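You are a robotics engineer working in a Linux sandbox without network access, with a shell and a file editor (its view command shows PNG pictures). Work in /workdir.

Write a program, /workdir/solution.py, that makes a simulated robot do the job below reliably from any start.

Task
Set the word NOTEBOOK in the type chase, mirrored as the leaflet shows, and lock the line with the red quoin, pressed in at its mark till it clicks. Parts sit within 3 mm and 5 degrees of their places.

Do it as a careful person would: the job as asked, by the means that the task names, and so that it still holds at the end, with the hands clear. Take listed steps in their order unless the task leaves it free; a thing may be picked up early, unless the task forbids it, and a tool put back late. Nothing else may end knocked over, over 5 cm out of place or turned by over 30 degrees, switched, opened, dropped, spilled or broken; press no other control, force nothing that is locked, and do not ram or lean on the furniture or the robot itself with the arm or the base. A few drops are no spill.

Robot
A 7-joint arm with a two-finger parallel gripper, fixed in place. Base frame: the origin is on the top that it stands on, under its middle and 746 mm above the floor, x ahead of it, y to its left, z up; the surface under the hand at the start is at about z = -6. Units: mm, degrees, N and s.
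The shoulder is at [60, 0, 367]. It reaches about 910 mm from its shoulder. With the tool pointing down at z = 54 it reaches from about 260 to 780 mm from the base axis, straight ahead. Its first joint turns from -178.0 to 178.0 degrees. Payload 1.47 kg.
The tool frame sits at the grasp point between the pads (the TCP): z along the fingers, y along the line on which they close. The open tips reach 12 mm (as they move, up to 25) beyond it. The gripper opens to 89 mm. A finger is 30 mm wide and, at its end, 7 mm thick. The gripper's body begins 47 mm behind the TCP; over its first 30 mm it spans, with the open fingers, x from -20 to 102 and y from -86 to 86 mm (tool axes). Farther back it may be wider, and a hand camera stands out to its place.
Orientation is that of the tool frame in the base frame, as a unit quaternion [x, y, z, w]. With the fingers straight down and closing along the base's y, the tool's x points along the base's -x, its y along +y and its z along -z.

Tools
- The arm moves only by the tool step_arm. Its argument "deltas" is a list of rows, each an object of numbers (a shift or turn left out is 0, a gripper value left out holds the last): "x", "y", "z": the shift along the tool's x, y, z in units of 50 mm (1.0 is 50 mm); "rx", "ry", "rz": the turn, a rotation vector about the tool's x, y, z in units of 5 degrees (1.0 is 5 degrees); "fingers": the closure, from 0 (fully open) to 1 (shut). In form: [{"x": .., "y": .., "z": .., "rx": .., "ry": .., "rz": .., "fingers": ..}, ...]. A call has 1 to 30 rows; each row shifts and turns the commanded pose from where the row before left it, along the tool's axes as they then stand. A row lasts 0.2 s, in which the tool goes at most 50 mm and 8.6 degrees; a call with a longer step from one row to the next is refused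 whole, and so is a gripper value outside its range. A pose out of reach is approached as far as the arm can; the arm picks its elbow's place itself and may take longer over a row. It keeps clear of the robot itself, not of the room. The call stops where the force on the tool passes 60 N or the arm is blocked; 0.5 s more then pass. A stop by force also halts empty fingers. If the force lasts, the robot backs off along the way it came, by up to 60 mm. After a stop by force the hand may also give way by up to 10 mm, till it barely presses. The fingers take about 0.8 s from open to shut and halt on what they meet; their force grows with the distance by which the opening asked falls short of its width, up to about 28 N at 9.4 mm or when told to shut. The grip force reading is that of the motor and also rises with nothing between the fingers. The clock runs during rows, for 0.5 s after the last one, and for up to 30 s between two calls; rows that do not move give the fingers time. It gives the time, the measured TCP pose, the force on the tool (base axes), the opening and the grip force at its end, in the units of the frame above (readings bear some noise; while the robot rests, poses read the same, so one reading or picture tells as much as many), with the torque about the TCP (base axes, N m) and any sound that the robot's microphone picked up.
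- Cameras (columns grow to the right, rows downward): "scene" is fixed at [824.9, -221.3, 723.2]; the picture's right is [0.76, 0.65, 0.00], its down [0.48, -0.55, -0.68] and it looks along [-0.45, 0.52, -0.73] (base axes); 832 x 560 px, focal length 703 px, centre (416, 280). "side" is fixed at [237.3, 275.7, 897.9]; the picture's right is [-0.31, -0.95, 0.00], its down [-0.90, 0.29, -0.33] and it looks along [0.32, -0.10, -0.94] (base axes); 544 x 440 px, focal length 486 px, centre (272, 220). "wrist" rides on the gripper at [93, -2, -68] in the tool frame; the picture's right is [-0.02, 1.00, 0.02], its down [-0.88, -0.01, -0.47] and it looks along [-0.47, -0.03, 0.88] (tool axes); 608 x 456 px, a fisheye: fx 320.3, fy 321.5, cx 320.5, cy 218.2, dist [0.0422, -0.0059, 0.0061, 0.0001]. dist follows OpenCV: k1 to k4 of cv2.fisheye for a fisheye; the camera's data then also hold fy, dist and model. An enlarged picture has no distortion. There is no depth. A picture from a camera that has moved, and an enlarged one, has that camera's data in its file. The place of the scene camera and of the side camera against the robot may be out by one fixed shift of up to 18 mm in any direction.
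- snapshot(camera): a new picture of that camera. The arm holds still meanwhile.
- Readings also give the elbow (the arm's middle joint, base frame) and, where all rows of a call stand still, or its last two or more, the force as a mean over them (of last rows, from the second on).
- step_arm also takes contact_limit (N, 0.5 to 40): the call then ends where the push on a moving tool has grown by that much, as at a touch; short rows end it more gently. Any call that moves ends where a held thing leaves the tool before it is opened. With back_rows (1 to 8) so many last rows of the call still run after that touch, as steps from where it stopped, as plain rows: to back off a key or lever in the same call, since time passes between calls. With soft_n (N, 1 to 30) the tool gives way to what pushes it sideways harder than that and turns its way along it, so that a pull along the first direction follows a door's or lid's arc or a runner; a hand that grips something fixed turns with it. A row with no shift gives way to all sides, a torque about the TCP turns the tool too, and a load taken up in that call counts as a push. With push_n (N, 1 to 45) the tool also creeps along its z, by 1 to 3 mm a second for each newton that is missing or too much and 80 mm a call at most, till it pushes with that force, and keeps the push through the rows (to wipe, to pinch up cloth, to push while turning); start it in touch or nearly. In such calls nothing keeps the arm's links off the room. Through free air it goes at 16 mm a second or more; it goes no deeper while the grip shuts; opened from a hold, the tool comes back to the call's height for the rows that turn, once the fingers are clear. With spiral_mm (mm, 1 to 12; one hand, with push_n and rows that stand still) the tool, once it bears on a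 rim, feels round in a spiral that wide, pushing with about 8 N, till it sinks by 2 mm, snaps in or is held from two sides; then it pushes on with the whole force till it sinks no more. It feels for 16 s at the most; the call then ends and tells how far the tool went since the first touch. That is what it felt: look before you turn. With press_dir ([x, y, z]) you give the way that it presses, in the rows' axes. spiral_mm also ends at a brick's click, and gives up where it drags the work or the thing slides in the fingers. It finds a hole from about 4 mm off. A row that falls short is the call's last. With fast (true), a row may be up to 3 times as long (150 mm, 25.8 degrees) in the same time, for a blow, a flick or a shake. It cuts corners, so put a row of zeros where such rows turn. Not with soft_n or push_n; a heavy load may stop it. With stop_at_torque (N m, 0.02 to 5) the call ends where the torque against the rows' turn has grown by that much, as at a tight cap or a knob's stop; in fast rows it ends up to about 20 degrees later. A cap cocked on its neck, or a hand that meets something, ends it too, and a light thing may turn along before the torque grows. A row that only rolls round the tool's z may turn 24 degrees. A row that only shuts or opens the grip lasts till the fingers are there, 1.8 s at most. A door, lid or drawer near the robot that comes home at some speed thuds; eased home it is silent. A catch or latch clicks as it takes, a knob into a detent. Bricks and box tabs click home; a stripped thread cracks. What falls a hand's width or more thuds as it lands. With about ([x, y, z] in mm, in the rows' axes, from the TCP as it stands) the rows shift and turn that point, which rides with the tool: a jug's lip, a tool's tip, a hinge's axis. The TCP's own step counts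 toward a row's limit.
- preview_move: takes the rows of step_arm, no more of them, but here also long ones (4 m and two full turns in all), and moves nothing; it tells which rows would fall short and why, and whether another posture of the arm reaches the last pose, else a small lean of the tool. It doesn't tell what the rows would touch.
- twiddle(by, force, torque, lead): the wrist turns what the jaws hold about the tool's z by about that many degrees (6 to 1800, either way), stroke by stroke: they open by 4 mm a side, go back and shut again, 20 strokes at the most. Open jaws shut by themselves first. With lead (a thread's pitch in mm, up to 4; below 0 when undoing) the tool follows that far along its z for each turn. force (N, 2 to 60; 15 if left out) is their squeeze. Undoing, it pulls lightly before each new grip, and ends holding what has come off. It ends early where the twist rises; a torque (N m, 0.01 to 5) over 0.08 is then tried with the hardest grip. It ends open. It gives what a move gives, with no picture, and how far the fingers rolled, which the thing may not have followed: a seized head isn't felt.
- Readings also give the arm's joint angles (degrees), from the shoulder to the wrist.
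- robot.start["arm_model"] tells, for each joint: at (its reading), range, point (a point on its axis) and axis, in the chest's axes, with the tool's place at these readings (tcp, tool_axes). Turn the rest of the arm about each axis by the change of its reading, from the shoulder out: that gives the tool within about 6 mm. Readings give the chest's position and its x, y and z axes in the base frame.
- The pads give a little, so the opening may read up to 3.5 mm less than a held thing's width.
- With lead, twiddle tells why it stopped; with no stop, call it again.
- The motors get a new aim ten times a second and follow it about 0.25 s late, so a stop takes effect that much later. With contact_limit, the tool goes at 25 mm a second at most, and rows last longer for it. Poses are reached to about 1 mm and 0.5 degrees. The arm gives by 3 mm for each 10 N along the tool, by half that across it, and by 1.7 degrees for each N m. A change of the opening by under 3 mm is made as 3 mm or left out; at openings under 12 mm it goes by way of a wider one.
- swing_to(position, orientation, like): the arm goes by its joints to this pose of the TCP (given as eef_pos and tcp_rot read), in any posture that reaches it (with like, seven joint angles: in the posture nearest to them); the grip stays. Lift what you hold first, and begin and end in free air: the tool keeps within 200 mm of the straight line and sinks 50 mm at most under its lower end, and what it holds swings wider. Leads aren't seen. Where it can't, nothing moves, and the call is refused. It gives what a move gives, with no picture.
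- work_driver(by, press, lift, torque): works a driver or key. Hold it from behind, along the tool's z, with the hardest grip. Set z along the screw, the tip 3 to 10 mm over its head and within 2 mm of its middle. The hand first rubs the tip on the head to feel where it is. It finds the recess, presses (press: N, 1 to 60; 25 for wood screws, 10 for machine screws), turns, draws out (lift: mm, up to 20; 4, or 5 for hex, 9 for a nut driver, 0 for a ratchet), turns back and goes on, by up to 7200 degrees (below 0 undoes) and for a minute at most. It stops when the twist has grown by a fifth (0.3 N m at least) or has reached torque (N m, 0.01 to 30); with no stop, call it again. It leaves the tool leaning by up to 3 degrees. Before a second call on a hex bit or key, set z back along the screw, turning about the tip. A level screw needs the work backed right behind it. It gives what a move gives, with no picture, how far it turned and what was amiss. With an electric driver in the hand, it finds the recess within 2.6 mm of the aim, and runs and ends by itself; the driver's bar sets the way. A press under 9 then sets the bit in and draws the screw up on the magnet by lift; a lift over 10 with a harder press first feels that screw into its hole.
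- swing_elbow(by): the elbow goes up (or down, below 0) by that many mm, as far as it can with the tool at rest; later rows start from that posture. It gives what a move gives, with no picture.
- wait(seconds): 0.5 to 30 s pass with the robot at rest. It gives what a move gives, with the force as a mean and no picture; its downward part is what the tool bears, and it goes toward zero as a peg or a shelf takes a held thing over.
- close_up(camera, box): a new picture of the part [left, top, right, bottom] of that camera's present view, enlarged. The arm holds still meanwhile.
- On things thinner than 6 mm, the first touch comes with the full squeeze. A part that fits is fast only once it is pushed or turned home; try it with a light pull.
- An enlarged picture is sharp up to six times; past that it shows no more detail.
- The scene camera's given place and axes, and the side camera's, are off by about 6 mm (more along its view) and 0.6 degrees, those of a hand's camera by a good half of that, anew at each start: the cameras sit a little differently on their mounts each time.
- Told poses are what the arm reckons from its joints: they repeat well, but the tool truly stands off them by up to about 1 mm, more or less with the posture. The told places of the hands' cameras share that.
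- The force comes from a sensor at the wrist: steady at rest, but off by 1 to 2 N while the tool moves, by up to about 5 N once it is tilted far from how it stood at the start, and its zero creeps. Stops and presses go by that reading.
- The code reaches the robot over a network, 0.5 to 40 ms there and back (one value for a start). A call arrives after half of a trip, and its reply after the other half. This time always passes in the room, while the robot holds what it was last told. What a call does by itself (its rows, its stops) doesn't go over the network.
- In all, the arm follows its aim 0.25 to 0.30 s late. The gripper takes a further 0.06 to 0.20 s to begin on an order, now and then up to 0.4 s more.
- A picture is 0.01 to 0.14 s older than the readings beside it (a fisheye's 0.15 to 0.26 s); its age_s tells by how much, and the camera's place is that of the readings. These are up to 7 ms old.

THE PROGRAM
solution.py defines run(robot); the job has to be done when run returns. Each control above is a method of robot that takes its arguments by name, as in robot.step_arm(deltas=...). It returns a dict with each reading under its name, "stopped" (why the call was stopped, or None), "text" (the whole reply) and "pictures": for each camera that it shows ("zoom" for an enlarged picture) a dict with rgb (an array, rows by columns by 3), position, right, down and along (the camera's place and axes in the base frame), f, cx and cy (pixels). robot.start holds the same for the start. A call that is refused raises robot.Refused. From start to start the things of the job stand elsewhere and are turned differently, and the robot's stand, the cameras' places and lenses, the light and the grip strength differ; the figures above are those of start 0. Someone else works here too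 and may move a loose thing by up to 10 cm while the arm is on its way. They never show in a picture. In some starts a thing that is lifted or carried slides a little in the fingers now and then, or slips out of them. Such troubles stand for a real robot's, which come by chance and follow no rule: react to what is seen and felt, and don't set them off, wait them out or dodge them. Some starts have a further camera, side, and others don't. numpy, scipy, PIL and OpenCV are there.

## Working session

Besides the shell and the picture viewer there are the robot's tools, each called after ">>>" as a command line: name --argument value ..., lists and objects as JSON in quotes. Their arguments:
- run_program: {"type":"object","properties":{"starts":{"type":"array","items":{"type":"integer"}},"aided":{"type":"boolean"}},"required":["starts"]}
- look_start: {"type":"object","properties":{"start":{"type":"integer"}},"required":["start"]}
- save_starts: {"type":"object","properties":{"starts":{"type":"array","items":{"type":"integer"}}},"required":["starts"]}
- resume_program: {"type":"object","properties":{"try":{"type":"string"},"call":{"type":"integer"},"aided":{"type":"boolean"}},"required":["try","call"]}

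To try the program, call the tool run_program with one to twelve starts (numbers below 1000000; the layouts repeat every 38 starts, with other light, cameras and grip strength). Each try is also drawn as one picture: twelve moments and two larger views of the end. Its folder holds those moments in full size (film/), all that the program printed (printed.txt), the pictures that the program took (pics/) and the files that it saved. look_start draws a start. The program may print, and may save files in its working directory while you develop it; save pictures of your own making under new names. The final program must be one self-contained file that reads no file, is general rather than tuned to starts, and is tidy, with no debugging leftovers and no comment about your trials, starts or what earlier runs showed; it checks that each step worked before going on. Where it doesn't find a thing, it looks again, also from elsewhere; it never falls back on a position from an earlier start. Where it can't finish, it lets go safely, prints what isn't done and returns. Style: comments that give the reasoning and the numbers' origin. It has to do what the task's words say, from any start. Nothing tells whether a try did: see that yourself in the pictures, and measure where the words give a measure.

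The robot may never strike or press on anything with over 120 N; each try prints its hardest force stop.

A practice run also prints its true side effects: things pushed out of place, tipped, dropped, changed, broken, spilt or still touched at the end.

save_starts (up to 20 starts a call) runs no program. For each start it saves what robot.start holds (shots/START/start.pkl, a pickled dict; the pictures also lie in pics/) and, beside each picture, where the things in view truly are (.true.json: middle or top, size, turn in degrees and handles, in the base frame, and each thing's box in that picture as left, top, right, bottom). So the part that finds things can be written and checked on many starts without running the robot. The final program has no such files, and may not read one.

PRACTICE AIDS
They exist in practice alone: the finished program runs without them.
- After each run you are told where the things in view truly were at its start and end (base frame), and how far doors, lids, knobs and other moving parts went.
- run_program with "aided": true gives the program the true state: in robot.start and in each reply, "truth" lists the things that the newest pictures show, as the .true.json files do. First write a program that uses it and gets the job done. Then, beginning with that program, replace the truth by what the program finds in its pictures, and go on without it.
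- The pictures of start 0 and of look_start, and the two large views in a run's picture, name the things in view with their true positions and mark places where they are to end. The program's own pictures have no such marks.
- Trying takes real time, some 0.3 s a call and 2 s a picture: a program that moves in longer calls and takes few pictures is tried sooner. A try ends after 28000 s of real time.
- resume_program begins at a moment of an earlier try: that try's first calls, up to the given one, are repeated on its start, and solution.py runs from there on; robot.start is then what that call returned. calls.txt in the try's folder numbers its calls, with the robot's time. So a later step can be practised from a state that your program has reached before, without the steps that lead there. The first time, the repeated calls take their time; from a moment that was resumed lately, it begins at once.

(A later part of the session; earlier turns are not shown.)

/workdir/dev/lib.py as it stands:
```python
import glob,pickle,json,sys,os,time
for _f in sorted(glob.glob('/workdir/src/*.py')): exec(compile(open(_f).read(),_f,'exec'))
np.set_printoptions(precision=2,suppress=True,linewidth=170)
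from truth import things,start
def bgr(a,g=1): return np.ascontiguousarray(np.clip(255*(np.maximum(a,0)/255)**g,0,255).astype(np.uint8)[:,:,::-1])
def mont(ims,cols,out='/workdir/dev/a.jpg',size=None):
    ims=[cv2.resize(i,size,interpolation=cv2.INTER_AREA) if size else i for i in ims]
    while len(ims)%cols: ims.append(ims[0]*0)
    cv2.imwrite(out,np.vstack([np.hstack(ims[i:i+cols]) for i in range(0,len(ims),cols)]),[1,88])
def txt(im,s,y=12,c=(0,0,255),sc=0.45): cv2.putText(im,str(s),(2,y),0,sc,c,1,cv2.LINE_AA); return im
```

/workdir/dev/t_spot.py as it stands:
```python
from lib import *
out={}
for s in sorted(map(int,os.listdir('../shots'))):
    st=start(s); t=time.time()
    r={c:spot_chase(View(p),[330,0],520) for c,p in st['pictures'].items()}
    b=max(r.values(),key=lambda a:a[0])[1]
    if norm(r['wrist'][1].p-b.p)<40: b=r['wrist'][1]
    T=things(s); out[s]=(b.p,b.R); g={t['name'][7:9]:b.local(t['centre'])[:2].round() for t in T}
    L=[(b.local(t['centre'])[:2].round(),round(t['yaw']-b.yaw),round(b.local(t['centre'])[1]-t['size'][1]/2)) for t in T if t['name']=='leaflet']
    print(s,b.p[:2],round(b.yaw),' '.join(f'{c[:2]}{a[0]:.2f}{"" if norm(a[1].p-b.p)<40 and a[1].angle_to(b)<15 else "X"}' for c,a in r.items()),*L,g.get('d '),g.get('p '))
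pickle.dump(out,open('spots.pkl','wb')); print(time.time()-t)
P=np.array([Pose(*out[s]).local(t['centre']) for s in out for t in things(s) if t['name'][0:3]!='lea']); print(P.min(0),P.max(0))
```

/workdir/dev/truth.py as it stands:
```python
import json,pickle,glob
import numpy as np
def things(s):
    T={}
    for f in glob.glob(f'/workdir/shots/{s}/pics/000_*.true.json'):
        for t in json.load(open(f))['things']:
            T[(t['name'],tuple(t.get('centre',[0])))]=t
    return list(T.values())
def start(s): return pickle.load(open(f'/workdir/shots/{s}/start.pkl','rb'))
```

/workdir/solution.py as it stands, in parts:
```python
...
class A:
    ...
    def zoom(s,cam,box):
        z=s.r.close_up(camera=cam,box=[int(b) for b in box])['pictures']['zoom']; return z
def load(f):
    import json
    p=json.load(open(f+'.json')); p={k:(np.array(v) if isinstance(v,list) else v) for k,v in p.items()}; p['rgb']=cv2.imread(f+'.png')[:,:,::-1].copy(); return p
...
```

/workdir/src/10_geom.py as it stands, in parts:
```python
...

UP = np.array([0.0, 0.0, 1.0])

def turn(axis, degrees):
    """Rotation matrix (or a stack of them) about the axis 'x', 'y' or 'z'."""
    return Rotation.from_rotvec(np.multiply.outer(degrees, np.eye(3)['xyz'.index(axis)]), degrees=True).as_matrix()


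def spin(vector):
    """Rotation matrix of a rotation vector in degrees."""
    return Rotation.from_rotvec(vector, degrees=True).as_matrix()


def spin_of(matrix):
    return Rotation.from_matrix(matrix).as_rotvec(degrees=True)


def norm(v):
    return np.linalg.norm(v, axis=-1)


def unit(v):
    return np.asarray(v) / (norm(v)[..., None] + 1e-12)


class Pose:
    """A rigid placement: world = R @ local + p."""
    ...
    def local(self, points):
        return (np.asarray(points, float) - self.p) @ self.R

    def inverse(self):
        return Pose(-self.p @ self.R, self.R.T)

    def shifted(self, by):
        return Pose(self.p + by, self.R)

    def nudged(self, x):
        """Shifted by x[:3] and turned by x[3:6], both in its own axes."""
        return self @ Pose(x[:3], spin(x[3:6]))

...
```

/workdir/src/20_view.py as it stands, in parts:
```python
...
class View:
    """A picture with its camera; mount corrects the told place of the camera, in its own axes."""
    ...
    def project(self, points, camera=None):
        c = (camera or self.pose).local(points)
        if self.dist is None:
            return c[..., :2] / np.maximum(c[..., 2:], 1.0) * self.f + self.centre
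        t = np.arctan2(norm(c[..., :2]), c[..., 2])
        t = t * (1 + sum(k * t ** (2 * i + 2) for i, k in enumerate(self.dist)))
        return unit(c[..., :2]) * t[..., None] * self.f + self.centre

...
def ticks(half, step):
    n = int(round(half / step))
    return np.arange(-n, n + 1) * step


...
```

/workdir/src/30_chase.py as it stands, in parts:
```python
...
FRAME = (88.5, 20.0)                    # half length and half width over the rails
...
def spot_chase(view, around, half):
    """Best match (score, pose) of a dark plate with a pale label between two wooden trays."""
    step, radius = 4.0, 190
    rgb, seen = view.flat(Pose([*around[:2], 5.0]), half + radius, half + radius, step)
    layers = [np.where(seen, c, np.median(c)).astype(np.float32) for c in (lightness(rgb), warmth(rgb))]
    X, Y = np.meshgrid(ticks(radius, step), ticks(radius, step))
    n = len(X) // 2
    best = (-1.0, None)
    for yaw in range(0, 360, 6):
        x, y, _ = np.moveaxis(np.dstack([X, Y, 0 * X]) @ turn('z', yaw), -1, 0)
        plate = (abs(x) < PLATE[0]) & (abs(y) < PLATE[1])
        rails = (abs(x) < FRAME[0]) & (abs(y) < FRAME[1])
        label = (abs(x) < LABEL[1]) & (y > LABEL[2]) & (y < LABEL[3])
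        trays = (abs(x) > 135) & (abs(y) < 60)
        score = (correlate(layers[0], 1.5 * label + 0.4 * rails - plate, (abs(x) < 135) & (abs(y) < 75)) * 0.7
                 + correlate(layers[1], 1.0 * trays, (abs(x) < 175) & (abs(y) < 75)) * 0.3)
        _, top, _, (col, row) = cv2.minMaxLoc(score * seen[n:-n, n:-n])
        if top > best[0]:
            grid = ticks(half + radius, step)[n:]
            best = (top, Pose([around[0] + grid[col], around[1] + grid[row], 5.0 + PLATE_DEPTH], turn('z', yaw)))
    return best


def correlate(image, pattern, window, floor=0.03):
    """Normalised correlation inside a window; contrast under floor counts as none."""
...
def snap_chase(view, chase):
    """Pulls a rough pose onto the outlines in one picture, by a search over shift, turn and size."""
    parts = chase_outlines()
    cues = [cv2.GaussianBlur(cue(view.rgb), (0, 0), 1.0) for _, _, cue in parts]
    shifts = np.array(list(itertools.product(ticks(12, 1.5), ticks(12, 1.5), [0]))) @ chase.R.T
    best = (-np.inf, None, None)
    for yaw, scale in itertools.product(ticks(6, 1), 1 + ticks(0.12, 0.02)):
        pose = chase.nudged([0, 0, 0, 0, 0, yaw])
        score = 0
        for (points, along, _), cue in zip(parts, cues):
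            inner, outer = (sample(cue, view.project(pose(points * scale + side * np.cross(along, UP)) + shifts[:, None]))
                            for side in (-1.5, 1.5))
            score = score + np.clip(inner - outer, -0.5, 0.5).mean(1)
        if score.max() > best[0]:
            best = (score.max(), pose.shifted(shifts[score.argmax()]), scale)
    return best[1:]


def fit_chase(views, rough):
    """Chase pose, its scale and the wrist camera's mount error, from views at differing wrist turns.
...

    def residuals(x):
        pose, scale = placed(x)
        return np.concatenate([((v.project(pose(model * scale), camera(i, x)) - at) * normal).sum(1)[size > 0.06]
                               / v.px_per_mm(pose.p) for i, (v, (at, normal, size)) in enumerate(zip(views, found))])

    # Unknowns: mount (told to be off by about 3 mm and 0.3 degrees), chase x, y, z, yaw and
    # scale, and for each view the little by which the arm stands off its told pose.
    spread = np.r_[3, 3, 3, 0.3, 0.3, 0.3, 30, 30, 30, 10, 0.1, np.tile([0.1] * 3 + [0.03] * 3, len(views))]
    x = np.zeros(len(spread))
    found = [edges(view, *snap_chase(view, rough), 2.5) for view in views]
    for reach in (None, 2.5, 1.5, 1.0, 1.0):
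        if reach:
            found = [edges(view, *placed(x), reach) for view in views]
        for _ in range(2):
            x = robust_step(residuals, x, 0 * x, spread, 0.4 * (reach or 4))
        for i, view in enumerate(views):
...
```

```bash
cd /workdir; cat >> src/10_geom.py <<'E'
class Box:
    """A cuboid, by the pose of its middle and its half sizes."""

    def __init__(self, pose, half):
        self.pose, self.half = pose, np.array(half, float)

    @classmethod
    def spanning(cls, frame, x, y, z):
        low, high = np.transpose([x, y, z])
        return cls(frame @ Pose((low + high) / 2), (high - low) / 2)

    def distance(self, points):
        d = abs(self.pose.local(points)) - self.half
        return norm(np.maximum(d, 0)) + np.minimum(d.max(-1), 0)

    def gap(self, p, R, middles, halves):
        """For each frame (p, R): the least gap to the cuboids fixed in it, by separating axes."""
        mine = self.pose.R.T @ R
        theirs = np.broadcast_to(np.eye(3), mine.shape)
        crossed = np.cross(mine[:, :, None], theirs[:, None]).reshape(-1, 9, 3)
        axes = unit(np.concatenate([mine, theirs, crossed + 1e-6], 1))
        middle = (self.pose.p - p)[:, :, None]
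        apart = abs(axes @ (R.transpose(0, 2, 1) @ middle) - axes @ middles.T)
        own = abs(axes @ mine.transpose(0, 2, 1)) @ self.half
        return (apart - own[..., None] - abs(axes) @ halves.T).max(1).min(1)


E
cat > src/50_arm.py <<'E'
# ------------------------------------------------------------------ the arm

FULL_OPENING = 89.0
TIP = 25.0              # the tips' reach beyond the TCP at the openings used here
PAD = 15.5              # half a finger's width, with half a millimetre to spare
# The robot's own stand as the fixed cameras show it: deck, foot, first link and mast.
STAND = [Box.spanning(Pose(), (-170, 143), (-138, 210), (68, 106)),
         Box.spanning(Pose(), (-125, 125), (-90, 90), (-20, 70)),
         Box.spanning(Pose(), (-10, 130), (-70, 70), (100, 440)),
         Box.spanning(Pose(), (-140, -50), (120, 210), (100, 1000))]


class Trouble(Exception):
    """A step did not work out; the caller may look again and retry."""


class Kinematics:
    """The arm's joints, from the model given at the start. Everything works on stacks of poses."""

    def __init__(self, start):
        model = start['arm_model']
        chest = Pose(start['chest position'], np.transpose(start['chest axes']))
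        self.zero = np.array(model['at'])
        self.low, self.high = np.transpose(model['range'])
        self.points, self.axes = chest(model['point']), unit(model['axis'] @ chest.R.T)
        self.tool = Pose(chest(model['tcp']), Rotation.from_quat(start['tcp_rot']).as_matrix())

    def forward(self, q):
        """Tool places and axes, and each joint's point and axis."""
        angles = np.radians(q - self.zero)[:, :, None, None]
        R, shift, points, axes = np.tile(np.eye(3), (len(q), 1, 1)), 0, [], []
        for j, (point, axis) in enumerate(zip(self.points, self.axes)):
            points.append(R @ point + shift)
            axes.append(R @ axis)
            K = np.cross(np.eye(3), axis)
            R = R @ (np.eye(3) + np.sin(angles[:, j]) * K + (1 - np.cos(angles[:, j])) * (K @ K))
            shift = points[-1] - R @ point
        return R @ self.tool.p + shift, R @ self.tool.R, np.stack(points, 1), np.stack(axes, 1)

    def descend(self, p, R, q, rounds=30):
        """Damped least squares from the postures q; keeps the elbow up and off the joints' ends."""
        q = np.array(np.broadcast_to(q, (len(p), 7)), float)
        spare = np.array([10, 8, 10, 4, 10, 6, 12])
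        low, high = self.low + spare, self.high - spare
        low[3] = 32     # straighter than this, the arm has no reach left for corrections
        for _ in range(rounds):
            at, axes_now, points, axes = self.forward(q)
            miss = np.hstack([(p - at) / 300, np.radians(spin_of(R @ axes_now.transpose(0, 2, 1)))])
            Jt = np.concatenate([np.cross(axes, at[:, None] - points) / 300, axes], 2)
            wish = np.clip(q, low, high)
            pull = 1.0 * (wish != q)
            wish[:, 2], pull[:, 2] = 0, 1e-3
            normal = Jt @ Jt.transpose(0, 2, 1) + (pull[:, None] + 2e-3) * np.eye(7)
            move = np.linalg.solve(normal, Jt @ miss[..., None] + (pull * np.radians(wish - q))[..., None])[..., 0]
            q += np.degrees(move) / np.maximum(1, abs(move).max(1, keepdims=True) / 0.5)
        return q, (norm(miss) < 0.008) & (abs(np.clip(q, low, high) - q).max(1) < 3) & (abs(q[:, 2]) < 60)

    def solve(self, p, R, now):
        """The handiest posture for each pose and its cost, which is infinite out of reach."""
        seeds = np.tile(np.array([now, [0, 30, 0, 120, 0, 50, 0], [0, 45, 0, 140, 0, -45, 0]])[:, None], (1, len(p), 1))
        seeds[:, :, 0] = np.degrees(np.arctan2(p[:, 1], p[:, 0] - self.points[0, 0])) - seeds[:, :, 2]
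        seeds, goals, axes = seeds.reshape(-1, 7), np.tile(p, (3, 1)), np.tile(R, (3, 1, 1))
        rest = self.forward(seeds)[1].transpose(0, 2, 1) @ axes
        roll = np.degrees(np.arctan2(rest[:, 1, 0] - rest[:, 0, 1], rest[:, 0, 0] + rest[:, 1, 1]))
        seeds[:, 6] = (seeds[:, 6] + roll + 180) % 360 - 180
        q, reached = self.descend(goals, axes, seeds)
        cost = (norm(q - now) / 200 + abs(q[:, 2]) / 40 + np.maximum(abs(q[:, 4]) - 95, 0) / 25
                + np.maximum(abs(q[:, 6]) - 130, 0) / 25)
        cost = np.where(reached, cost, np.inf).reshape(3, -1)
        return q.reshape(3, -1, 7)[cost.argmin(0), np.arange(len(p))], cost.min(0)


def hand_boxes(narrowest, widest):
    """Middles and half sizes of cuboids round the hand while its opening stays in that range.

    From close-ups of the hand; all but the fingers have some 5 mm added.
    """
    inner, outer = narrowest / 2, widest / 2
    spans = [((-20, 20), (-outer - 23, outer + 23), (-47, -12)),                      # links
             ((-11, 11), (-64 - 0.6 * outer, 64 + 0.6 * outer), (-80, -26)),          # knuckles
             ((-28, 34), (-56, 56), (-100, -41)), ((-43, 43), (-60, 60), (-200, -100)),   # body
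             ((-61, -28), (-26, 26), (-122, -72))]                                    # box on its back
    for side in (-1, 1):
        spans.append(((-PAD, PAD), sorted((side * inner, side * (outer + 7))), (-15, TIP)))
        spans.append(((-8, 8), sorted((side * inner, side * (outer + 14))), (-15, TIP - 7)))
    spans = np.array(spans, float)
    return spans.mean(2), np.ptp(spans, axis=2) / 2


class Arm:
    """Moves the hand clear of the given obstacles and takes pictures with its camera."""

    def __init__(self, robot):
        self.robot, self.reading = robot, robot.start
        self.kinematics = Kinematics(robot.start)
        self.aim = self.tool            # rows count from the commanded pose, not the measured one
        self.lens = View(robot.start['pictures']['wrist'])
        self.bracket = self.tool.inverse() @ self.lens.told
        self.mount = np.zeros(6)
        self.load = None                # the Box in the fingers, in the tool's frame
        self.at_rest = True
        self.heard = ''

    @property
    def tool(self):
        return Pose(self.reading['eef_pos'], Rotation.from_quat(self.reading['tcp_rot']).as_matrix())

    @property
    def joints(self):
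        return np.array(self.reading['joint angles'], float)

    @property
    def opening(self):
        return self.reading['opening']

    @property
    def force(self):
        return np.array(self.reading['wrist_force'], float)

    @property
    def eye(self):
        """The camera in the tool's frame."""
        return self.bracket.nudged(self.mount)

    def call(self, name, **arguments):
        try:
            self.reading = getattr(self.robot, name)(**arguments)
        except self.robot.Refused as refusal:
            raise Trouble(f'{name} was refused: {refusal}') from None
        self.at_rest = name == 'wait'
        self.heard += self.reading['text'].lower()
        return self.reading['stopped']

    # -------------------------------------------------------------- clearance

    def hand_gap(self, p, R, obstacles, openings=None, load=None):
        """Least gap between hand (and load) and the obstacles, for each tool pose; 30 means clear."""
        middles, halves = hand_boxes(*(openings or (self.opening, self.opening)))
        camera = self.eye([0, 0, -13])      # the middle of its 26 mm housing, on a stalk from the body
        balls = p[:, None] + np.array([camera, (camera + [35, 0, -120]) / 2]) @ R.transpose(0, 2, 1)
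        spine = p[:, None] + np.array([5, -50, -110, -170])[:, None] * R[:, None, :, 2]
        gap = np.full(len(p), 30.0)
        for box in obstacles:
            gap = np.minimum(gap, (box.distance(balls) - [26, 20]).min(1))
            near = np.flatnonzero((box.distance(spine).min(1) < 115) & (gap > -5))
            if len(near):
                gap[near] = np.minimum(gap[near], box.gap(p[near], R[near], middles, halves))
                if load:
                    gap[near] = np.minimum(gap[near], box.gap(p[near] + R[near] @ load.pose.p, R[near] @ load.pose.R,
                                                              np.zeros((1, 3)), load.half[None]))
        return gap

    def link_gap(self, q, obstacles):
        """The same for wrist and forearm, as balls round their joints; the robot minds its own stand."""
        points = self.kinematics.forward(q)[2]
        elbow, wrist = points[:, 3], points[:, 4]
        balls = np.stack([points[:, 6], *(wrist + (elbow - wrist) * k for k in (0, 0.25, 0.5, 0.75, 1))], 1)
        return np.min([(box.distance(balls) - [60, 75, 85, 85, 80, 80]).min(1)
                       for box in obstacles if box not in STAND], 0)

    def postures(self, p, R, obstacles):
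        q, cost = self.kinematics.solve(p, R, self.joints)
        return q, np.where(self.link_gap(q, obstacles) > 10, cost, np.inf)

    def swing_is_clear(self, a, b, obstacles):
        """Whether turning the joints evenly from a to b keeps a margin, and near the straight line."""
        share = np.linspace(0, 1, int(abs(b - a).max() / 1.5) + 3)[:, None]
        q = a + (b - a) * share
        p, R = self.kinematics.forward(q)[:2]
        gap = np.minimum(self.hand_gap(p, R, obstacles, load=self.load), self.link_gap(q, obstacles))
        # An end that is itself close to something is allowed that closeness for the first bit of the way.
        wanted = np.minimum(15, np.minimum(gap[0] - 1 + 0.1 * norm(p - p[0]), gap[-1] - 1 + 0.1 * norm(p - p[-1])))
        return ((gap >= wanted).all() and p[:, 2].min() > min(p[0, 2], p[-1, 2]) - 35
                and norm(p - p[0] - (p[-1] - p[0]) * share).max() < 150)

    # -------------------------------------------------------------- motion

    def swing(self, pose, q):
        stopped = self.call('swing_to', position=pose.p.tolist(), like=q.tolist(),
                            orientation=Rotation.from_matrix(pose.R).as_quat().tolist())
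        self.aim = pose
        if stopped or norm(self.tool.p - pose.p) > 5:
            self.aim = self.tool
            raise Trouble(f'a swing ended early: {stopped}')

    def route(self, goal, q, obstacles):
        """Stations (pose, posture) that lead to the goal by the lowest clear way, or None."""
        start = self.joints
        if self.swing_is_clear(start, q, obstacles):
            return [(goal, q)]
        for height, shares in itertools.product((110, 160, 230, 320), ([0.5], [0], [1], [0, 1], [0, 0.33, 0.67, 1])):
            seeds = start + np.outer(shares, q - start)
            p, R = self.kinematics.forward(seeds)[:2]
            p[:, 2] = np.maximum(np.interp(shares, [0, 1], [self.tool.p[2], goal.p[2]]), height)
            radius = norm(p[:, :2])[:, None]
            p[:, :2] *= np.clip(radius, 170 + height / 2, 920 - height * 1.2) / radius
            between, reached = self.kinematics.descend(p, R, seeds)
            chain = [start, *between, q]
            if reached.all() and all(self.swing_is_clear(a, b, obstacles) for a, b in zip(chain, chain[1:])):
                return [*zip(map(Pose, p, R), between), (goal, q)]
        return None

    def travel(self, goal, q, obstacles):
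        """Swings to the goal; False if there is no clear way or the robot refuses it."""
        stations = self.route(goal, q, obstacles)
        for pose, posture in stations or ():
            before = self.reading
            try:
                self.swing(pose, posture)
            except Trouble:
                if self.reading is before:
                    return False
                raise
        return stations is not None

    def rows(self, waypoints, stride):
        """Rows of step_arm along straight lines through the waypoints, stride mm each at most."""
        rows, pose = [], self.aim
        for goal in waypoints:
            twist = spin_of(pose.R.T @ goal.R)
            n = int(max(norm(goal.p - pose.p) / stride, norm(twist) / 6)) + 1
            for i in range(n):
                shift = (goal.p - pose.p) @ pose.R @ spin(twist * i / n)
                rows.append(dict(zip(('x', 'y', 'z', 'rx', 'ry', 'rz'), (np.r_[shift / 50, twist / 5] / n).tolist())))
            pose = goal
        return rows

    def can_follow(self, waypoints):
        return 'fall short' not in self.robot.preview_move(deltas=self.rows(waypoints, 12))['text']

    def slide(self, goal, stride=15, **options):
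        """Goes straight to the goal; gives why it stopped early, or None."""
        start, rows = self.aim, self.rows([goal], stride)
        for i in range(0, len(rows), 30):
            stopped = self.call('step_arm', deltas=rows[i:i + 30], **options)
            if stopped:
                way = goal.p - start.p
                share = np.clip((self.tool.p - start.p) @ way / (way @ way + 1e-9), 0, 1)
                self.aim = Pose(start.p + share * way, start.R @ spin(share * spin_of(start.R.T @ goal.R)))
                if norm(self.aim.p - self.tool.p) > 4:
                    self.aim = self.tool
                return stopped
        self.aim = goal
        return None

    def set_opening(self, width):
        self.call('step_arm', deltas=[{'fingers': float(np.clip(1 - width / FULL_OPENING, 0, 1))}])

    def settle(self):
        """Pictures lag by up to a quarter second and forces are steady only at rest."""
        if not self.at_rest:
            self.call('wait', seconds=0.5)

    # -------------------------------------------------------------- looking

    def close_up(self, target, radius):
        """An enlarged wrist picture of the ball of that radius round the target."""
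        self.settle()
        camera = self.tool @ self.eye
        middle = self.lens.project(target, camera)
        half = max(self.lens.f[0] * np.arctan(radius / norm(target - camera.p)), 40)
        middle = np.clip(middle, 20, self.lens.size - 20)
        box = np.r_[np.maximum(middle - half, 0), np.minimum(middle + half, self.lens.size)]
        return View(self.robot.close_up(camera='wrist', box=box.astype(int).tolist())['pictures']['zoom'], self.mount)

    def point_camera(self, target, eyes, obstacles, heading=None):
        """Brings the camera to the first workable one of the places eyes, with the target in sight.

        heading, if given, is the way in which the camera should stand out from the hand.
        """
        # The target lies 10 to 25 degrees inward of the tool's axis: in the picture, clear of the fingers.
        aims = np.array([turn('z', roll) @ turn('x', side) @ turn('y', inward)
                         for roll in range(0, 360, 24) for side in (-20, 0, 20) for inward in (10, 25)])
        for eye in eyes:
            line = target + np.linspace(0.15, 1, 30)[:, None] * (eye - target)
            if min(box.distance(line).min() for box in obstacles) < 10:
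                continue
            R = Rotation.align_vectors([unit(target - eye)], [UP])[0].as_matrix() @ aims
            lean = np.degrees(np.arccos(-R[:, 2, 2]))
            keep = lean < 60
            if heading is not None:
                keep &= unit(R[:, :2, 0]) @ heading[:2] > 0.9
            R, lean = R[keep], lean[keep]
            p = eye - R @ self.eye.p
            keep = self.hand_gap(p, R, obstacles) > 18
            if not keep.any():
                continue
            p, R = p[keep], R[keep]
            q, cost = self.postures(p, R, obstacles)
            cost = cost + lean[keep] / 60
            for i in np.argsort(cost)[:3]:
                if np.isfinite(cost[i]) and self.travel(Pose(p[i], R[i]), q[i], obstacles):
                    return True
        return False


E
cat > src/60_bench.py <<'E'
# ------------------------------------------------------------------ the bench

class Bench:
    """What is known of the work place, and the looking that finds it out."""

    def __init__(self, arm):
        self.arm = arm
        self.chase, self.scale, self.table = None, 1.0, 5.0
        # Until the chase is found, everything up to the leaflet's height counts as taken.
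        self.fixtures = [Box.spanning(Pose(), (-2000, 2000), (-2000, 2000), (-100, 60))]
        self.pieces = []

    def obstacles(self, but=None):
        return STAND + self.fixtures + [piece for piece in self.pieces if piece is not but]

    def furnish(self, chase, foot=None, trays=()):
        """Lists the fixed things; foot is the leaflet's lower edge as (pose, half length)."""
        s = self.scale
        # Unseen, the leaflet is taken to stand as near as it can, along the whole bench.
        edge, half = foot or (chase @ Pose([0, 120, -TABLE_DEPTH]), 450)
        self.fixtures = [
            Box.spanning(Pose(), (-2000, 2000), (-2000, 2000), (-100, self.table)),
            Box.spanning(chase, s * PLATE[0] * BOTH, s * PLATE[1] * BOTH, (-40, 1.5 - s * PLATE_DEPTH)),
            Box.spanning(chase, s * FRAME[0] * BOTH, s * FRAME[1] * BOTH, (-40, 0)),
            # The leaflet, up to 335 mm long, leans back by 36 degrees; the wall is right behind it.
            Box.spanning(edge @ Pose(R=turn('x', -36)), (half + 12) * BOTH, (-6, 150), (0, 345)),
            Box.spanning(edge, 2000 * BOTH, (200, 400), (0, 1500)), *trays]

    def find_chase(self):
        arm = self.arm
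        spots = sorted((spot_chase(View(picture), (330, 0), 520) for picture in arm.robot.start['pictures'].values()),
                       key=lambda spot: -spot[0])
        sweep = [turn('z', bearing) @ [450, 0, 0] for bearing in (0, 35, -35, -65)]
        for place in [pose.p for _, pose in spots] + sweep:
            # From 450 mm up the hand passes over everything on the bench.
            eye = np.r_[unit(place[:2]) * np.clip(norm(place[:2]), 380, 480), 450]
            if not arm.point_camera(np.r_[eye[:2], 30], [eye], self.obstacles()):
                continue
            view = arm.close_up(np.r_[eye[:2], 0], 300)
            score, rough = spot_chase(view, eye, 160)
            if score < 0.5:
                continue
            tries = [fit_chase([view], rough.nudged([0, 0, 0, 0, 0, yaw])) for yaw in (0, 180)]
            rough, _, _, support = max(tries, key=lambda fit: fit[3])
            if support > 0.6 and self.measure_chase(rough, view):
                return
        raise Trouble('the chase was not found')

    def measure_chase(self, rough, overview):
        """Views from both ends and with the hand turned both ways tell the camera's error from the chase's pose."""
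        arm, views = self.arm, [overview]
        self.furnish(rough)
        outward = unit(rough.p * [1, 1, 0])
        for place, heading in (((-110, 0, 200), 0), ((120, 0, 180), 0), ((0, -130, 170), -100), ((0, 30, 220), 80)):
            if arm.point_camera(rough.p, [rough(place), rough(place) + 50 * UP], self.obstacles(), turn('z', heading) @ outward):
                views.append(arm.close_up(rough.p, 108))
        chase, scale, mount, support = fit_chase(views, rough)
        if len(views) < 4 or support < 0.6:
            return False
        self.chase, self.scale, arm.mount = chase, scale, mount
        self.table = chase.p[2] - scale * TABLE_DEPTH
        self.furnish(chase)
        return True


E
sed -i 's/^UP = np.array(\[0.0, 0.0, 1.0\])/UP = np.array([0.0, 0.0, 1.0])\nBOTH = np.array([-1.0, 1.0])/' src/10_geom.py
cat > dev/collect.py <<'E'
import pickle,time
def run(robot):
    np.set_printoptions(precision=2,suppress=True,linewidth=200)
    t0=time.time(); arm=Arm(robot); b=Bench(arm); D=dict(views=[]); TR={}
    cu=robot.close_up
    class W:
        def __getattr__(s,n): return getattr(robot,n)
        def close_up(s,**k):
            r=robot.close_up(**k); D['views'].append((tag,r['pictures']['zoom']))
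            for t in r.get('truth',[]): TR[t['name'],tuple(np.round(np.array(t['centre'])/8))]=t
            return r
    for t in robot.start['truth']: TR[t['name'],tuple(np.round(np.array(t['centre'])/8))]=t
    arm.robot=W(); tag='chase'
    try:
        b.find_chase(); ch=b.chase
        D.update(chase=(ch.p,ch.R),scale=b.scale,mount=arm.mount,table=b.table)
        tag='survey'
        for x in (260,0,-230):
            tg=ch([x,0,-25])
            ok=arm.point_camera(tg,[ch([x*k,0,z]) for k,z in ((1,380),(0.8,380),(0.6,380))],b.obstacles()); print('survey',ok,ch.local((arm.tool@arm.eye).p))
            arm.close_up(tg,260)
        T=[]
        for t in TR.values():
            if not any(u['name']==t['name'] and norm(np.array(u['centre'])-t['centre'])<10 for u in T): T.append(t)
        D['truth']=T
        L=[t for t in T if t['name']=='leaflet']
        if L: L=L[0]; b.furnish(ch,(Pose([*L['centre'][:2],b.table],turn('z',L['yaw']))@Pose([0,-L['size'][1]/2,0]),L['size'][0]/2))
        b.fixtures+=[Box(Pose(t['centre']),[40,40,70]) for t in T if 'roll' in t['name']]
        P=sorted([t for t in T if 'type' in t['name'] or 'quoin' in t['name']],key=lambda t:ch.local(t['centre'])[0])
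        for t in P: t['box3']=Box(Pose(t['centre']),[12,12,12])
        b.pieces=[t['box3'] for t in P]
        for i,t in enumerate(P):
            c=np.array(t['centre']); box=t.pop('box3'); tag=T.index(t)
            if t['name'][7] in 'adlp' and i%3: continue
            az0=np.degrees(np.arctan2(c[1],c[0]))
            for az in ((-120,0,120) if t['tilt']>2 else (-60,60)):
                eyes=[c+turn('z',az0+az+da)@turn('y',z)@UP*d for z,d in ((38,200),(25,220),(12,240)) for da in (0,25,-25)]
                if arm.point_camera(c,eyes,b.obstacles(box)): arm.close_up(c,42)
                else: print('noview',t['name'],c,az)
        # table touch
        spot=min([ch([x,-y,0]) for x in (-60,0,60) for y in (120,170,220)],key=lambda s:-min(min(norm(s-p.pose.p) for p in b.pieces),90))
        g=Pose([*spot[:2],b.table+70],ch.R@turn('x',180)); q,c=arm.postures(g.p[None],g.R[None],b.obstacles())
        arm.travel(g,q[0],b.obstacles()); arm.set_opening(20); arm.slide(g.shifted([0,0,-40])); tag='fingers'; arm.close_up(arm.tool([0,0,15]),35); D['ftool']=(arm.tool.p,arm.tool.R,arm.opening)
        arm.slide(g.shifted([0,0,-52]),1,contact_limit=4); arm.settle(); D['touch']=arm.tool.p[2]; arm.slide(g)
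        print('chase',ch.p,ch.yaw,b.scale,arm.mount,'touch-table',D['touch']-b.table,'rolls',[ch.local(t['centre']).round() for t in T if 'roll' in t['name']],len(P),'time',time.time()-t0,time.process_time())
    finally: pickle.dump(D,open('data.pkl','wb'))
E
cat src/*.py dev/collect.py > solution.py
```

```text
(no output)
```

>>> run_program --starts '[1]' --aided true

```text
start 1: the program crashed; ended at 42 s after 30 calls; force stops 0; side effects: none; picture: runs/008_start1/film.png
truly, at the start (base frame, mm): letter n type middle [628.0, 222.0, 5.0], turned -147.0 degrees; letter o type middle [657.0, 76.0, 15.0], turned -5.0 degrees; letter t type middle [809.0, 161.0, 5.0], turned -77.0 degrees; letter e type middle [182.0, 94.0, 15.0], turned -7.0 degrees; letter b type middle [252.0, 216.0, 5.0], turned 5.0 degrees; letter o type middle [722.0, 163.0, 5.0], turned -56.0 degrees; letter o type middle [562.0, 27.0, 10.0], turned -69.0 degrees; letter k type middle [203.0, 24.0, 4.0], turned 170.0 degrees; locking quoin middle [424.0, 177.0, 2.0], turned -175.0 degrees; leaflet middle [401.0, 348.0, 116.0], turned 2.0 degrees; letter a type middle [190.0, 157.0, 15.0], turned -7.0 degrees; letter d type middle [285.0, 146.0, 15.0], turned -7.0 degrees; letter l type middle [278.0, 83.0, 15.0], turned -7.0 degrees
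truly, at the end (base frame, mm): letter n type middle [628.0, 222.0, 5.0], turned -147.0 degrees; letter o type middle [657.0, 76.0, 15.0], turned -5.0 degrees; letter t type middle [809.0, 161.0, 5.0], turned -77.0 degrees; letter e type middle [182.0, 94.0, 15.0], turned -7.0 degrees; letter b type middle [252.0, 216.0, 5.0], turned 5.0 degrees; letter o type middle [722.0, 163.0, 5.0], turned -56.0 degrees; letter o type middle [562.0, 27.0, 10.0], turned -69.0 degrees; letter k type middle [203.0, 24.0, 4.0], turned 170.0 degrees; locking quoin middle [424.0, 177.0, 2.0], turned -175.0 degrees
Traceback (most recent call last):
  File "solution.py", line 708, in run
    b.find_chase(); ch=b.chase
    ~~~~~~~~~~~~^^
  File "solution.py", line 675, in find_chase
    raise Trouble('the chase was not found')
<run_path>.Trouble: the chase was not found
```

```bash
cd /workdir/dev; cat ../runs/008_start1/calls.txt | tr '\n' ';'; cat > t1.py <<'E'
from lib import *
D=pickle.load(open('../runs/008_start1/data.pkl','rb')); ims=[]
for tag,p in D['views']:
    v=View(p); sc,r=spot_chase(v,v.pose.p,160); print(sc,r.p,r.yaw,v.pose.p,v.f,[fit_chase([v],r.nudged([0,0,0,0,0,y]))[3] for y in (0,180)]); ims.append(bgr(v.rgb))
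mont(ims[:4],4,size=(380,380))
E
python3 t1.py
```

```text
1 3.2 s swing_to;2 4.3 s wait;3 4.3 s close_up;4 5.5 s swing_to;5 6.5 s wait;6 6.5 s close_up;7 8.7 s swing_to;8 9.7 s wait;9 9.7 s close_up;10 15.8 s swing_to;11 16.8 s wait;12 16.8 s close_up;13 20.5 s swing_to;14 21.6 s wait;15 21.6 s close_up;16 24.2 s swing_to;17 25.2 s wait;18 25.2 s close_up;19 29.0 s swing_to;20 30.1 s wait;21 30.1 s close_up;22 34.5 s swing_to;23 35.5 s wait;24 35.5 s close_up;25 37.5 s swing_to;26 38.6 s wait;27 38.6 s close_up;28 41.1 s swing_to;29 42.1 s wait;30 42.2 s close_up;0.4340173602104187 [441.6  64.   27.4] -5.999999999999998 [433.6  52.  449.6] [377.2 377.2] [np.float64(1.0), np.float64(0.5481927710843374)]
0.4377461075782776 [441.9  63.7  27.4] -5.999999999999998 [429.9  59.7 449.8] [377.2 377.2] [np.float64(1.0), np.float64(0.5301204819277109)]
0.5084390044212341 [445.6  63.7  27.4] -5.999999999999998 [457.6 135.7 449.4] [377.2 377.2] [np.float64(0.7650602409638554), np.float64(0.40963855421686746)]
0.48167312145233154 [447.   65.9  27.4] -5.999999999999998 [335.   89.9 335.1] [542.8 542.8] [np.float64(1.0), np.float64(0.5180722891566265)]
0.5350534915924072 [456.   63.9  27.4] -5.999999999999998 [564.   63.9 265.4] [471.2 471.2] [np.float64(1.0), np.float64(0.5180722891566265)]
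0.46630868315696716 [445.6  64.8  27.4] -5.999999999999998 [429.6 -51.2 254.8] [461.6 461.6] [np.float64(1.0), np.float64(0.5180722891566265)]
0.41266098618507385 [444.7  64.   27.4] -5.999999999999998 [448.7 108.  305.8] [521.6 521.6] [np.float64(0.9698795180722891), np.float64(0.5180722891566265)]
0.4675666391849518 [442.2  64.2  27.4] -5.999999999999998 [450.2   0.2 450.1] [377.2 377.2] [np.float64(1.0), np.float64(0.3674698795180723)]
0.3274586796760559 [ 256.2 -349.9   27.4] -5.999999999999998 [ 368.2 -257.9  450.5] [377.2 377.2] [np.float64(0.006024096385542169), np.float64(0.15060240963855423)]
0.31378692388534546 [ 138.6 -343.4   27.4] -5.999999999999998 [ 190.6 -407.4  450.1] [377.3 377.3] [np.float64(0.018072289156626505), np.float64(0.012048192771084338)]
```

View /workdir/dev/a.jpg

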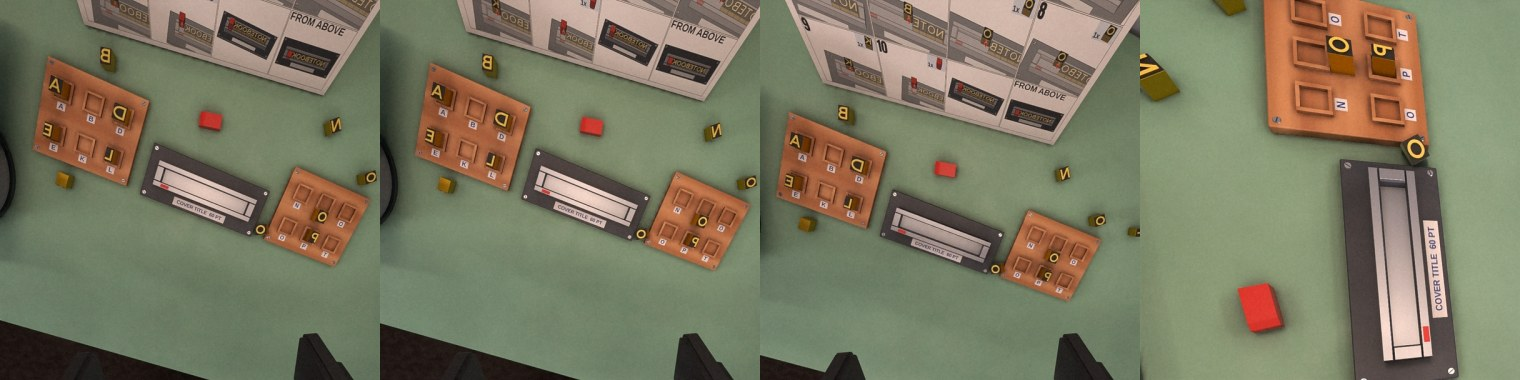

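```bash
cd /workdir/dev; python3 - <<'E'
import re
f='../src/30_chase.py'; s=open(f).read()
s=s.replace("""        rails = (abs(x) < FRAME[0]) & (abs(y) < FRAME[1])
""","""        rails = (abs(x) < FRAME[0] + 6) & (abs(y) < FRAME[1] + 4)       # they mirror the room: any shade
""").replace("correlate(layers[0], 1.5 * label + 0.4 * rails - plate, (abs(x) < 135) & (abs(y) < 75))","correlate(layers[0], 1.5 * label - plate, (abs(x) < 135) & (abs(y) < 75) & ~rails)")
open(f,'w').write(s)
E
cat > t1.py <<'E'
from lib import *
D=pickle.load(open('../runs/008_start1/data.pkl','rb')); ims=[]
V=[View(p) for t,p in D['views']][2:7]
sc,r=spot_chase(V[0],V[0].pose.p,160); print(sc,r.p,r.yaw)
f=fit_chase(V[:1],r); print(f[0].p,f[0].yaw,f[1:])
for v in V: a,b=snap_chase(v,f[0]); print(a.p,a.yaw,b)
t=time.time();f=fit_chase(V,f[0]); print(f[0].p,f[0].yaw,f[1:],time.time()-t)
E
python3 t1.py
```

```text
0.7216731309890747 [441.6  63.7  27.4] -5.999999999999998
[444.95  77.66  85.55] -6.702322603969052 (np.float64(0.8553797076741321), array([-0.09, -0.04, -0.32,  0.6 ,  0.18,  0.08]), np.float64(0.7650602409638554))
[446.44  77.49  85.55] -6.702322603969052 0.88
[432.33  73.1   85.55] -6.702322603969052 0.92
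[451.87  72.32  85.55] -6.702322603969052 0.9
[435.84  77.22  85.55] -6.702322603969052 0.98
[450.73  75.47  85.55] -6.702322603969052 0.88
[440.86  74.85  81.45] -6.834949118567692 (np.float64(0.8737493359456318), array([-5.32,  7.33, -4.36,  1.29,  0.37,  0.38]), np.float64(0.4686746987951807)) 2.9528443813323975
```

```bash
cd /workdir; python3 - <<'E'
f='src/30_chase.py'; s=open(f).read()
s=s.replace("30, 30, 30, 10, 0.1,","30, 30, 6, 10, 0.06,").replace("ticks(12, 1.5), ticks(12, 1.5)","ticks(15, 1.5), ticks(15, 1.5)").replace("ticks(6, 1), 1 + ticks(0.12, 0.02)","ticks(5, 1), 1 + ticks(0.12, 0.02)")
open(f,'w').write(s)
f='src/60_bench.py'; s=open(f).read()
a=s.index("            score, rough = spot_chase(view, eye, 160)"); b=s.index("        raise Trouble('the chase was not")
s=s[:a]+"""            score, rough = spot_chase(view, eye, 160)
            for pose in (rough, rough @ Pose(R=turn('z', 180))) if score > 0.45 else ():
                if fit_chase([view], pose)[3] > 0.62 and self.measure_chase(snap_chase(view, pose)[0], view):
                    return
"""+s[b:]
open(f,'w').write(s)
E
cat src/*.py dev/collect.py > solution.py; cd dev; python3 t_spot.py | grep -o 'sc0.*si[0-9.X]*' | tr '\n' ';'
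```

```text
sc0.62 wr0.65 si0.57;sc0.68 wr0.49 si0.71;sc0.66 wr0.64 si0.61;sc0.60 wr0.67 si0.67;sc0.67 wr0.65 si0.73;sc0.60 wr0.60 si0.59;sc0.65 wr0.68 si0.65;sc0.56 wr0.60 si0.50X;sc0.65 wr0.55 si0.54;sc0.66 wr0.70 si0.66;sc0.59 wr0.62 si0.62;sc0.59 wr0.59 si0.70;sc0.75 wr0.59 si0.55;sc0.55 wr0.52 si0.47X;sc0.70 wr0.50 si0.69;sc0.71 wr0.79 si0.73;sc0.66 wr0.68 si0.58;sc0.72 wr0.56 si0.48;sc0.68 wr0.67 si0.65;sc0.65 wr0.72 si0.48X;sc0.53 wr0.60 si0.44X;sc0.66 wr0.68 si0.67;sc0.72 wr0.57 si0.35X;sc0.54 wr0.58 si0.65;sc0.67 wr0.75 si0.61;sc0.71 wr0.46 si0.65;sc0.60 wr0.60 si0.62;sc0.65 wr0.66 si0.72;sc0.62 wr0.67 si0.57;sc0.74 wr0.69 si0.61;sc0.65 wr0.66 si0.71;sc0.73 wr0.73 si0.64;sc0.72 wr0.61 si0.71;sc0.70 wr0.52 si0.70;sc0.57 wr0.67 si0.64;sc0.72 wr0.65 si0.41X;sc0.76 wr0.40X si0.74;sc0.57 wr0.57 si0.60;sc0.59 wr0.52 si0.38X;sc0.57 wr0.63 si0.57;sc0.67 wr0.64 si0.55;sc0.65 wr0.76 si0.71;sc0.76 wr0.72 si0.66;sc0.65 wr0.65 si0.50X;sc0.64X wr0.66 si0.66X;sc0.73 wr0.69 si0.69;sc0.69 wr0.69 si0.55;sc0.68 wr0.56 si0.68;sc0.56 wr0.62 si0.67;sc0.68 wr0.44X si0.70;
```

>>> run_program --starts '[1,2]' --aided true

```text
start 1: the program ran to its end; ended at 111 s after 95 calls; force stops 0; side effects: none; picture: runs/009_start1/film.png
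truly, at the start (base frame, mm): letter n type middle [628.0, 222.0, 5.0], turned -147.0 degrees; letter o type middle [657.0, 76.0, 15.0], turned -5.0 degrees; letter t type middle [809.0, 161.0, 5.0], turned -77.0 degrees; letter e type middle [182.0, 94.0, 15.0], turned -7.0 degrees; letter b type middle [252.0, 216.0, 5.0], turned 5.0 degrees; letter o type middle [722.0, 163.0, 5.0], turned -56.0 degrees; letter o type middle [562.0, 27.0, 10.0], turned -69.0 degrees; letter k type middle [203.0, 24.0, 4.0], turned 170.0 degrees; locking quoin middle [424.0, 177.0, 2.0], turned -175.0 degrees; leaflet middle [401.0, 348.0, 116.0], turned 2.0 degrees; letter a type middle [190.0, 157.0, 15.0], turned -7.0 degrees; letter d type middle [285.0, 146.0, 15.0], turned -7.0 degrees; letter l type middle [278.0, 83.0, 15.0], turned -7.0 degrees
truly, at the end (base frame, mm): letter n type middle [628.0, 222.0, 5.0], turned -147.0 degrees; letter o type middle [657.0, 76.0, 15.0], turned -5.0 degrees; letter t type middle [809.0, 161.0, 5.0], turned -77.0 degrees; letter e type middle [182.0, 94.0, 15.0], turned -7.0 degrees; letter b type middle [252.0, 216.0, 5.0], turned 5.0 degrees; letter o type middle [722.0, 163.0, 5.0], turned -56.0 degrees; letter o type middle [562.0, 27.0, 10.0], turned -69.0 degrees; letter k type middle [203.0, 24.0, 4.0], turned 170.0 degrees; locking quoin middle [424.0, 177.0, 2.0], turned -175.0 degrees; letter l type middle [278.0, 83.0, 15.0], turned -7.0 degrees; letter d type middle [285.0, 146.0, 15.0], turned -7.0 degrees; letter a type middle [190.0, 157.0, 15.0], turned -7.0 degrees; letter p type middle [657.0, 38.0, 15.0], turned -7.0 degrees; leaflet middle [401.0, 348.0, 116.0], turned 2.0 degrees
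survey True [261.17  -0.81 380.1 ]
survey True [  0.32   0.07 379.08]
survey True [-230.56    0.04  380.01]
chase [444.25  65.21  25.98] -6.730577865540178 0.9986902894928782 [ 1.93  2.32 -1.16  0.43 -0.04  0.08] touch-table 25.47242765170835 rolls [] 13 time 104.38763570785522 8.262319998

start 2: the program ran to its end; ended at 121 s after 104 calls; force stops 0; side effects: none; picture: runs/009_start2/film.png
truly, at the start (base frame, mm): letter n type middle [473.0, -180.0, 5.0], turned -71.0 degrees; letter o type middle [587.0, -302.0, 15.0], turned 106.0 degrees; letter t type middle [444.0, -526.0, 5.0], turned -96.0 degrees; letter e type middle [222.0, -62.0, 15.0], turned -39.0 degrees; letter b type middle [338.0, 8.0, 5.0], turned 2.0 degrees; letter o type middle [657.0, -364.0, 15.0], turned 142.0 degrees; letter o type middle [457.0, -345.0, 7.0], turned 137.0 degrees; letter k type middle [262.0, -72.0, 15.0], turned -52.0 degrees; locking quoin middle [413.0, -133.0, 1.0], turned -33.0 degrees; letter p type middle [543.0, -385.0, 16.0], turned -43.0 degrees; letter l type middle [264.0, -124.0, 15.0], turned -43.0 degrees; letter d type middle [308.0, -78.0, 15.0], turned -43.0 degrees; leaflet middle [615.0, -60.0, 127.0], turned -43.0 degrees; letter a type middle [238.0, -12.0, 14.0], turned -43.0 degrees
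truly, at the end (base frame, mm): letter n type middle [473.0, -180.0, 5.0], turned -71.0 degrees; letter o type middle [587.0, -302.0, 15.0], turned 106.0 degrees; letter t type middle [444.0, -526.0, 5.0], turned -96.0 degrees; letter e type middle [222.0, -62.0, 15.0], turned -39.0 degrees; letter b type middle [338.0, 8.0, 5.0], turned 2.0 degrees; letter o type middle [657.0, -364.0, 15.0], turned 142.0 degrees; letter o type middle [457.0, -345.0, 7.0], turned 137.0 degrees; letter k type middle [262.0, -72.0, 15.0], turned -52.0 degrees; locking quoin middle [413.0, -133.0, 1.0], turned -33.0 degrees; letter l type middle [264.0, -124.0, 15.0], turned -43.0 degrees; letter d type middle [308.0, -78.0, 15.0], turned -43.0 degrees; letter a type middle [238.0, -12.0, 14.0], turned -43.0 degrees; letter p type middle [543.0, -385.0, 16.0], turned -43.0 degrees; leaflet middle [615.0, -60.0, 127.0], turned -43.0 degrees
survey True [260.22   0.9  379.08]
survey True [ -0.72   0.58 379.82]
survey True [-230.45    0.26  380.21]
chase [ 387.18 -237.19   26.71] -43.07678802410425 1.0253838113597946 [ 4.02  1.48  2.55  0.02 -0.33 -0.05] touch-table 25.318161947800263 rolls [] 13 time 117.42894268035889 9.717921088
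```

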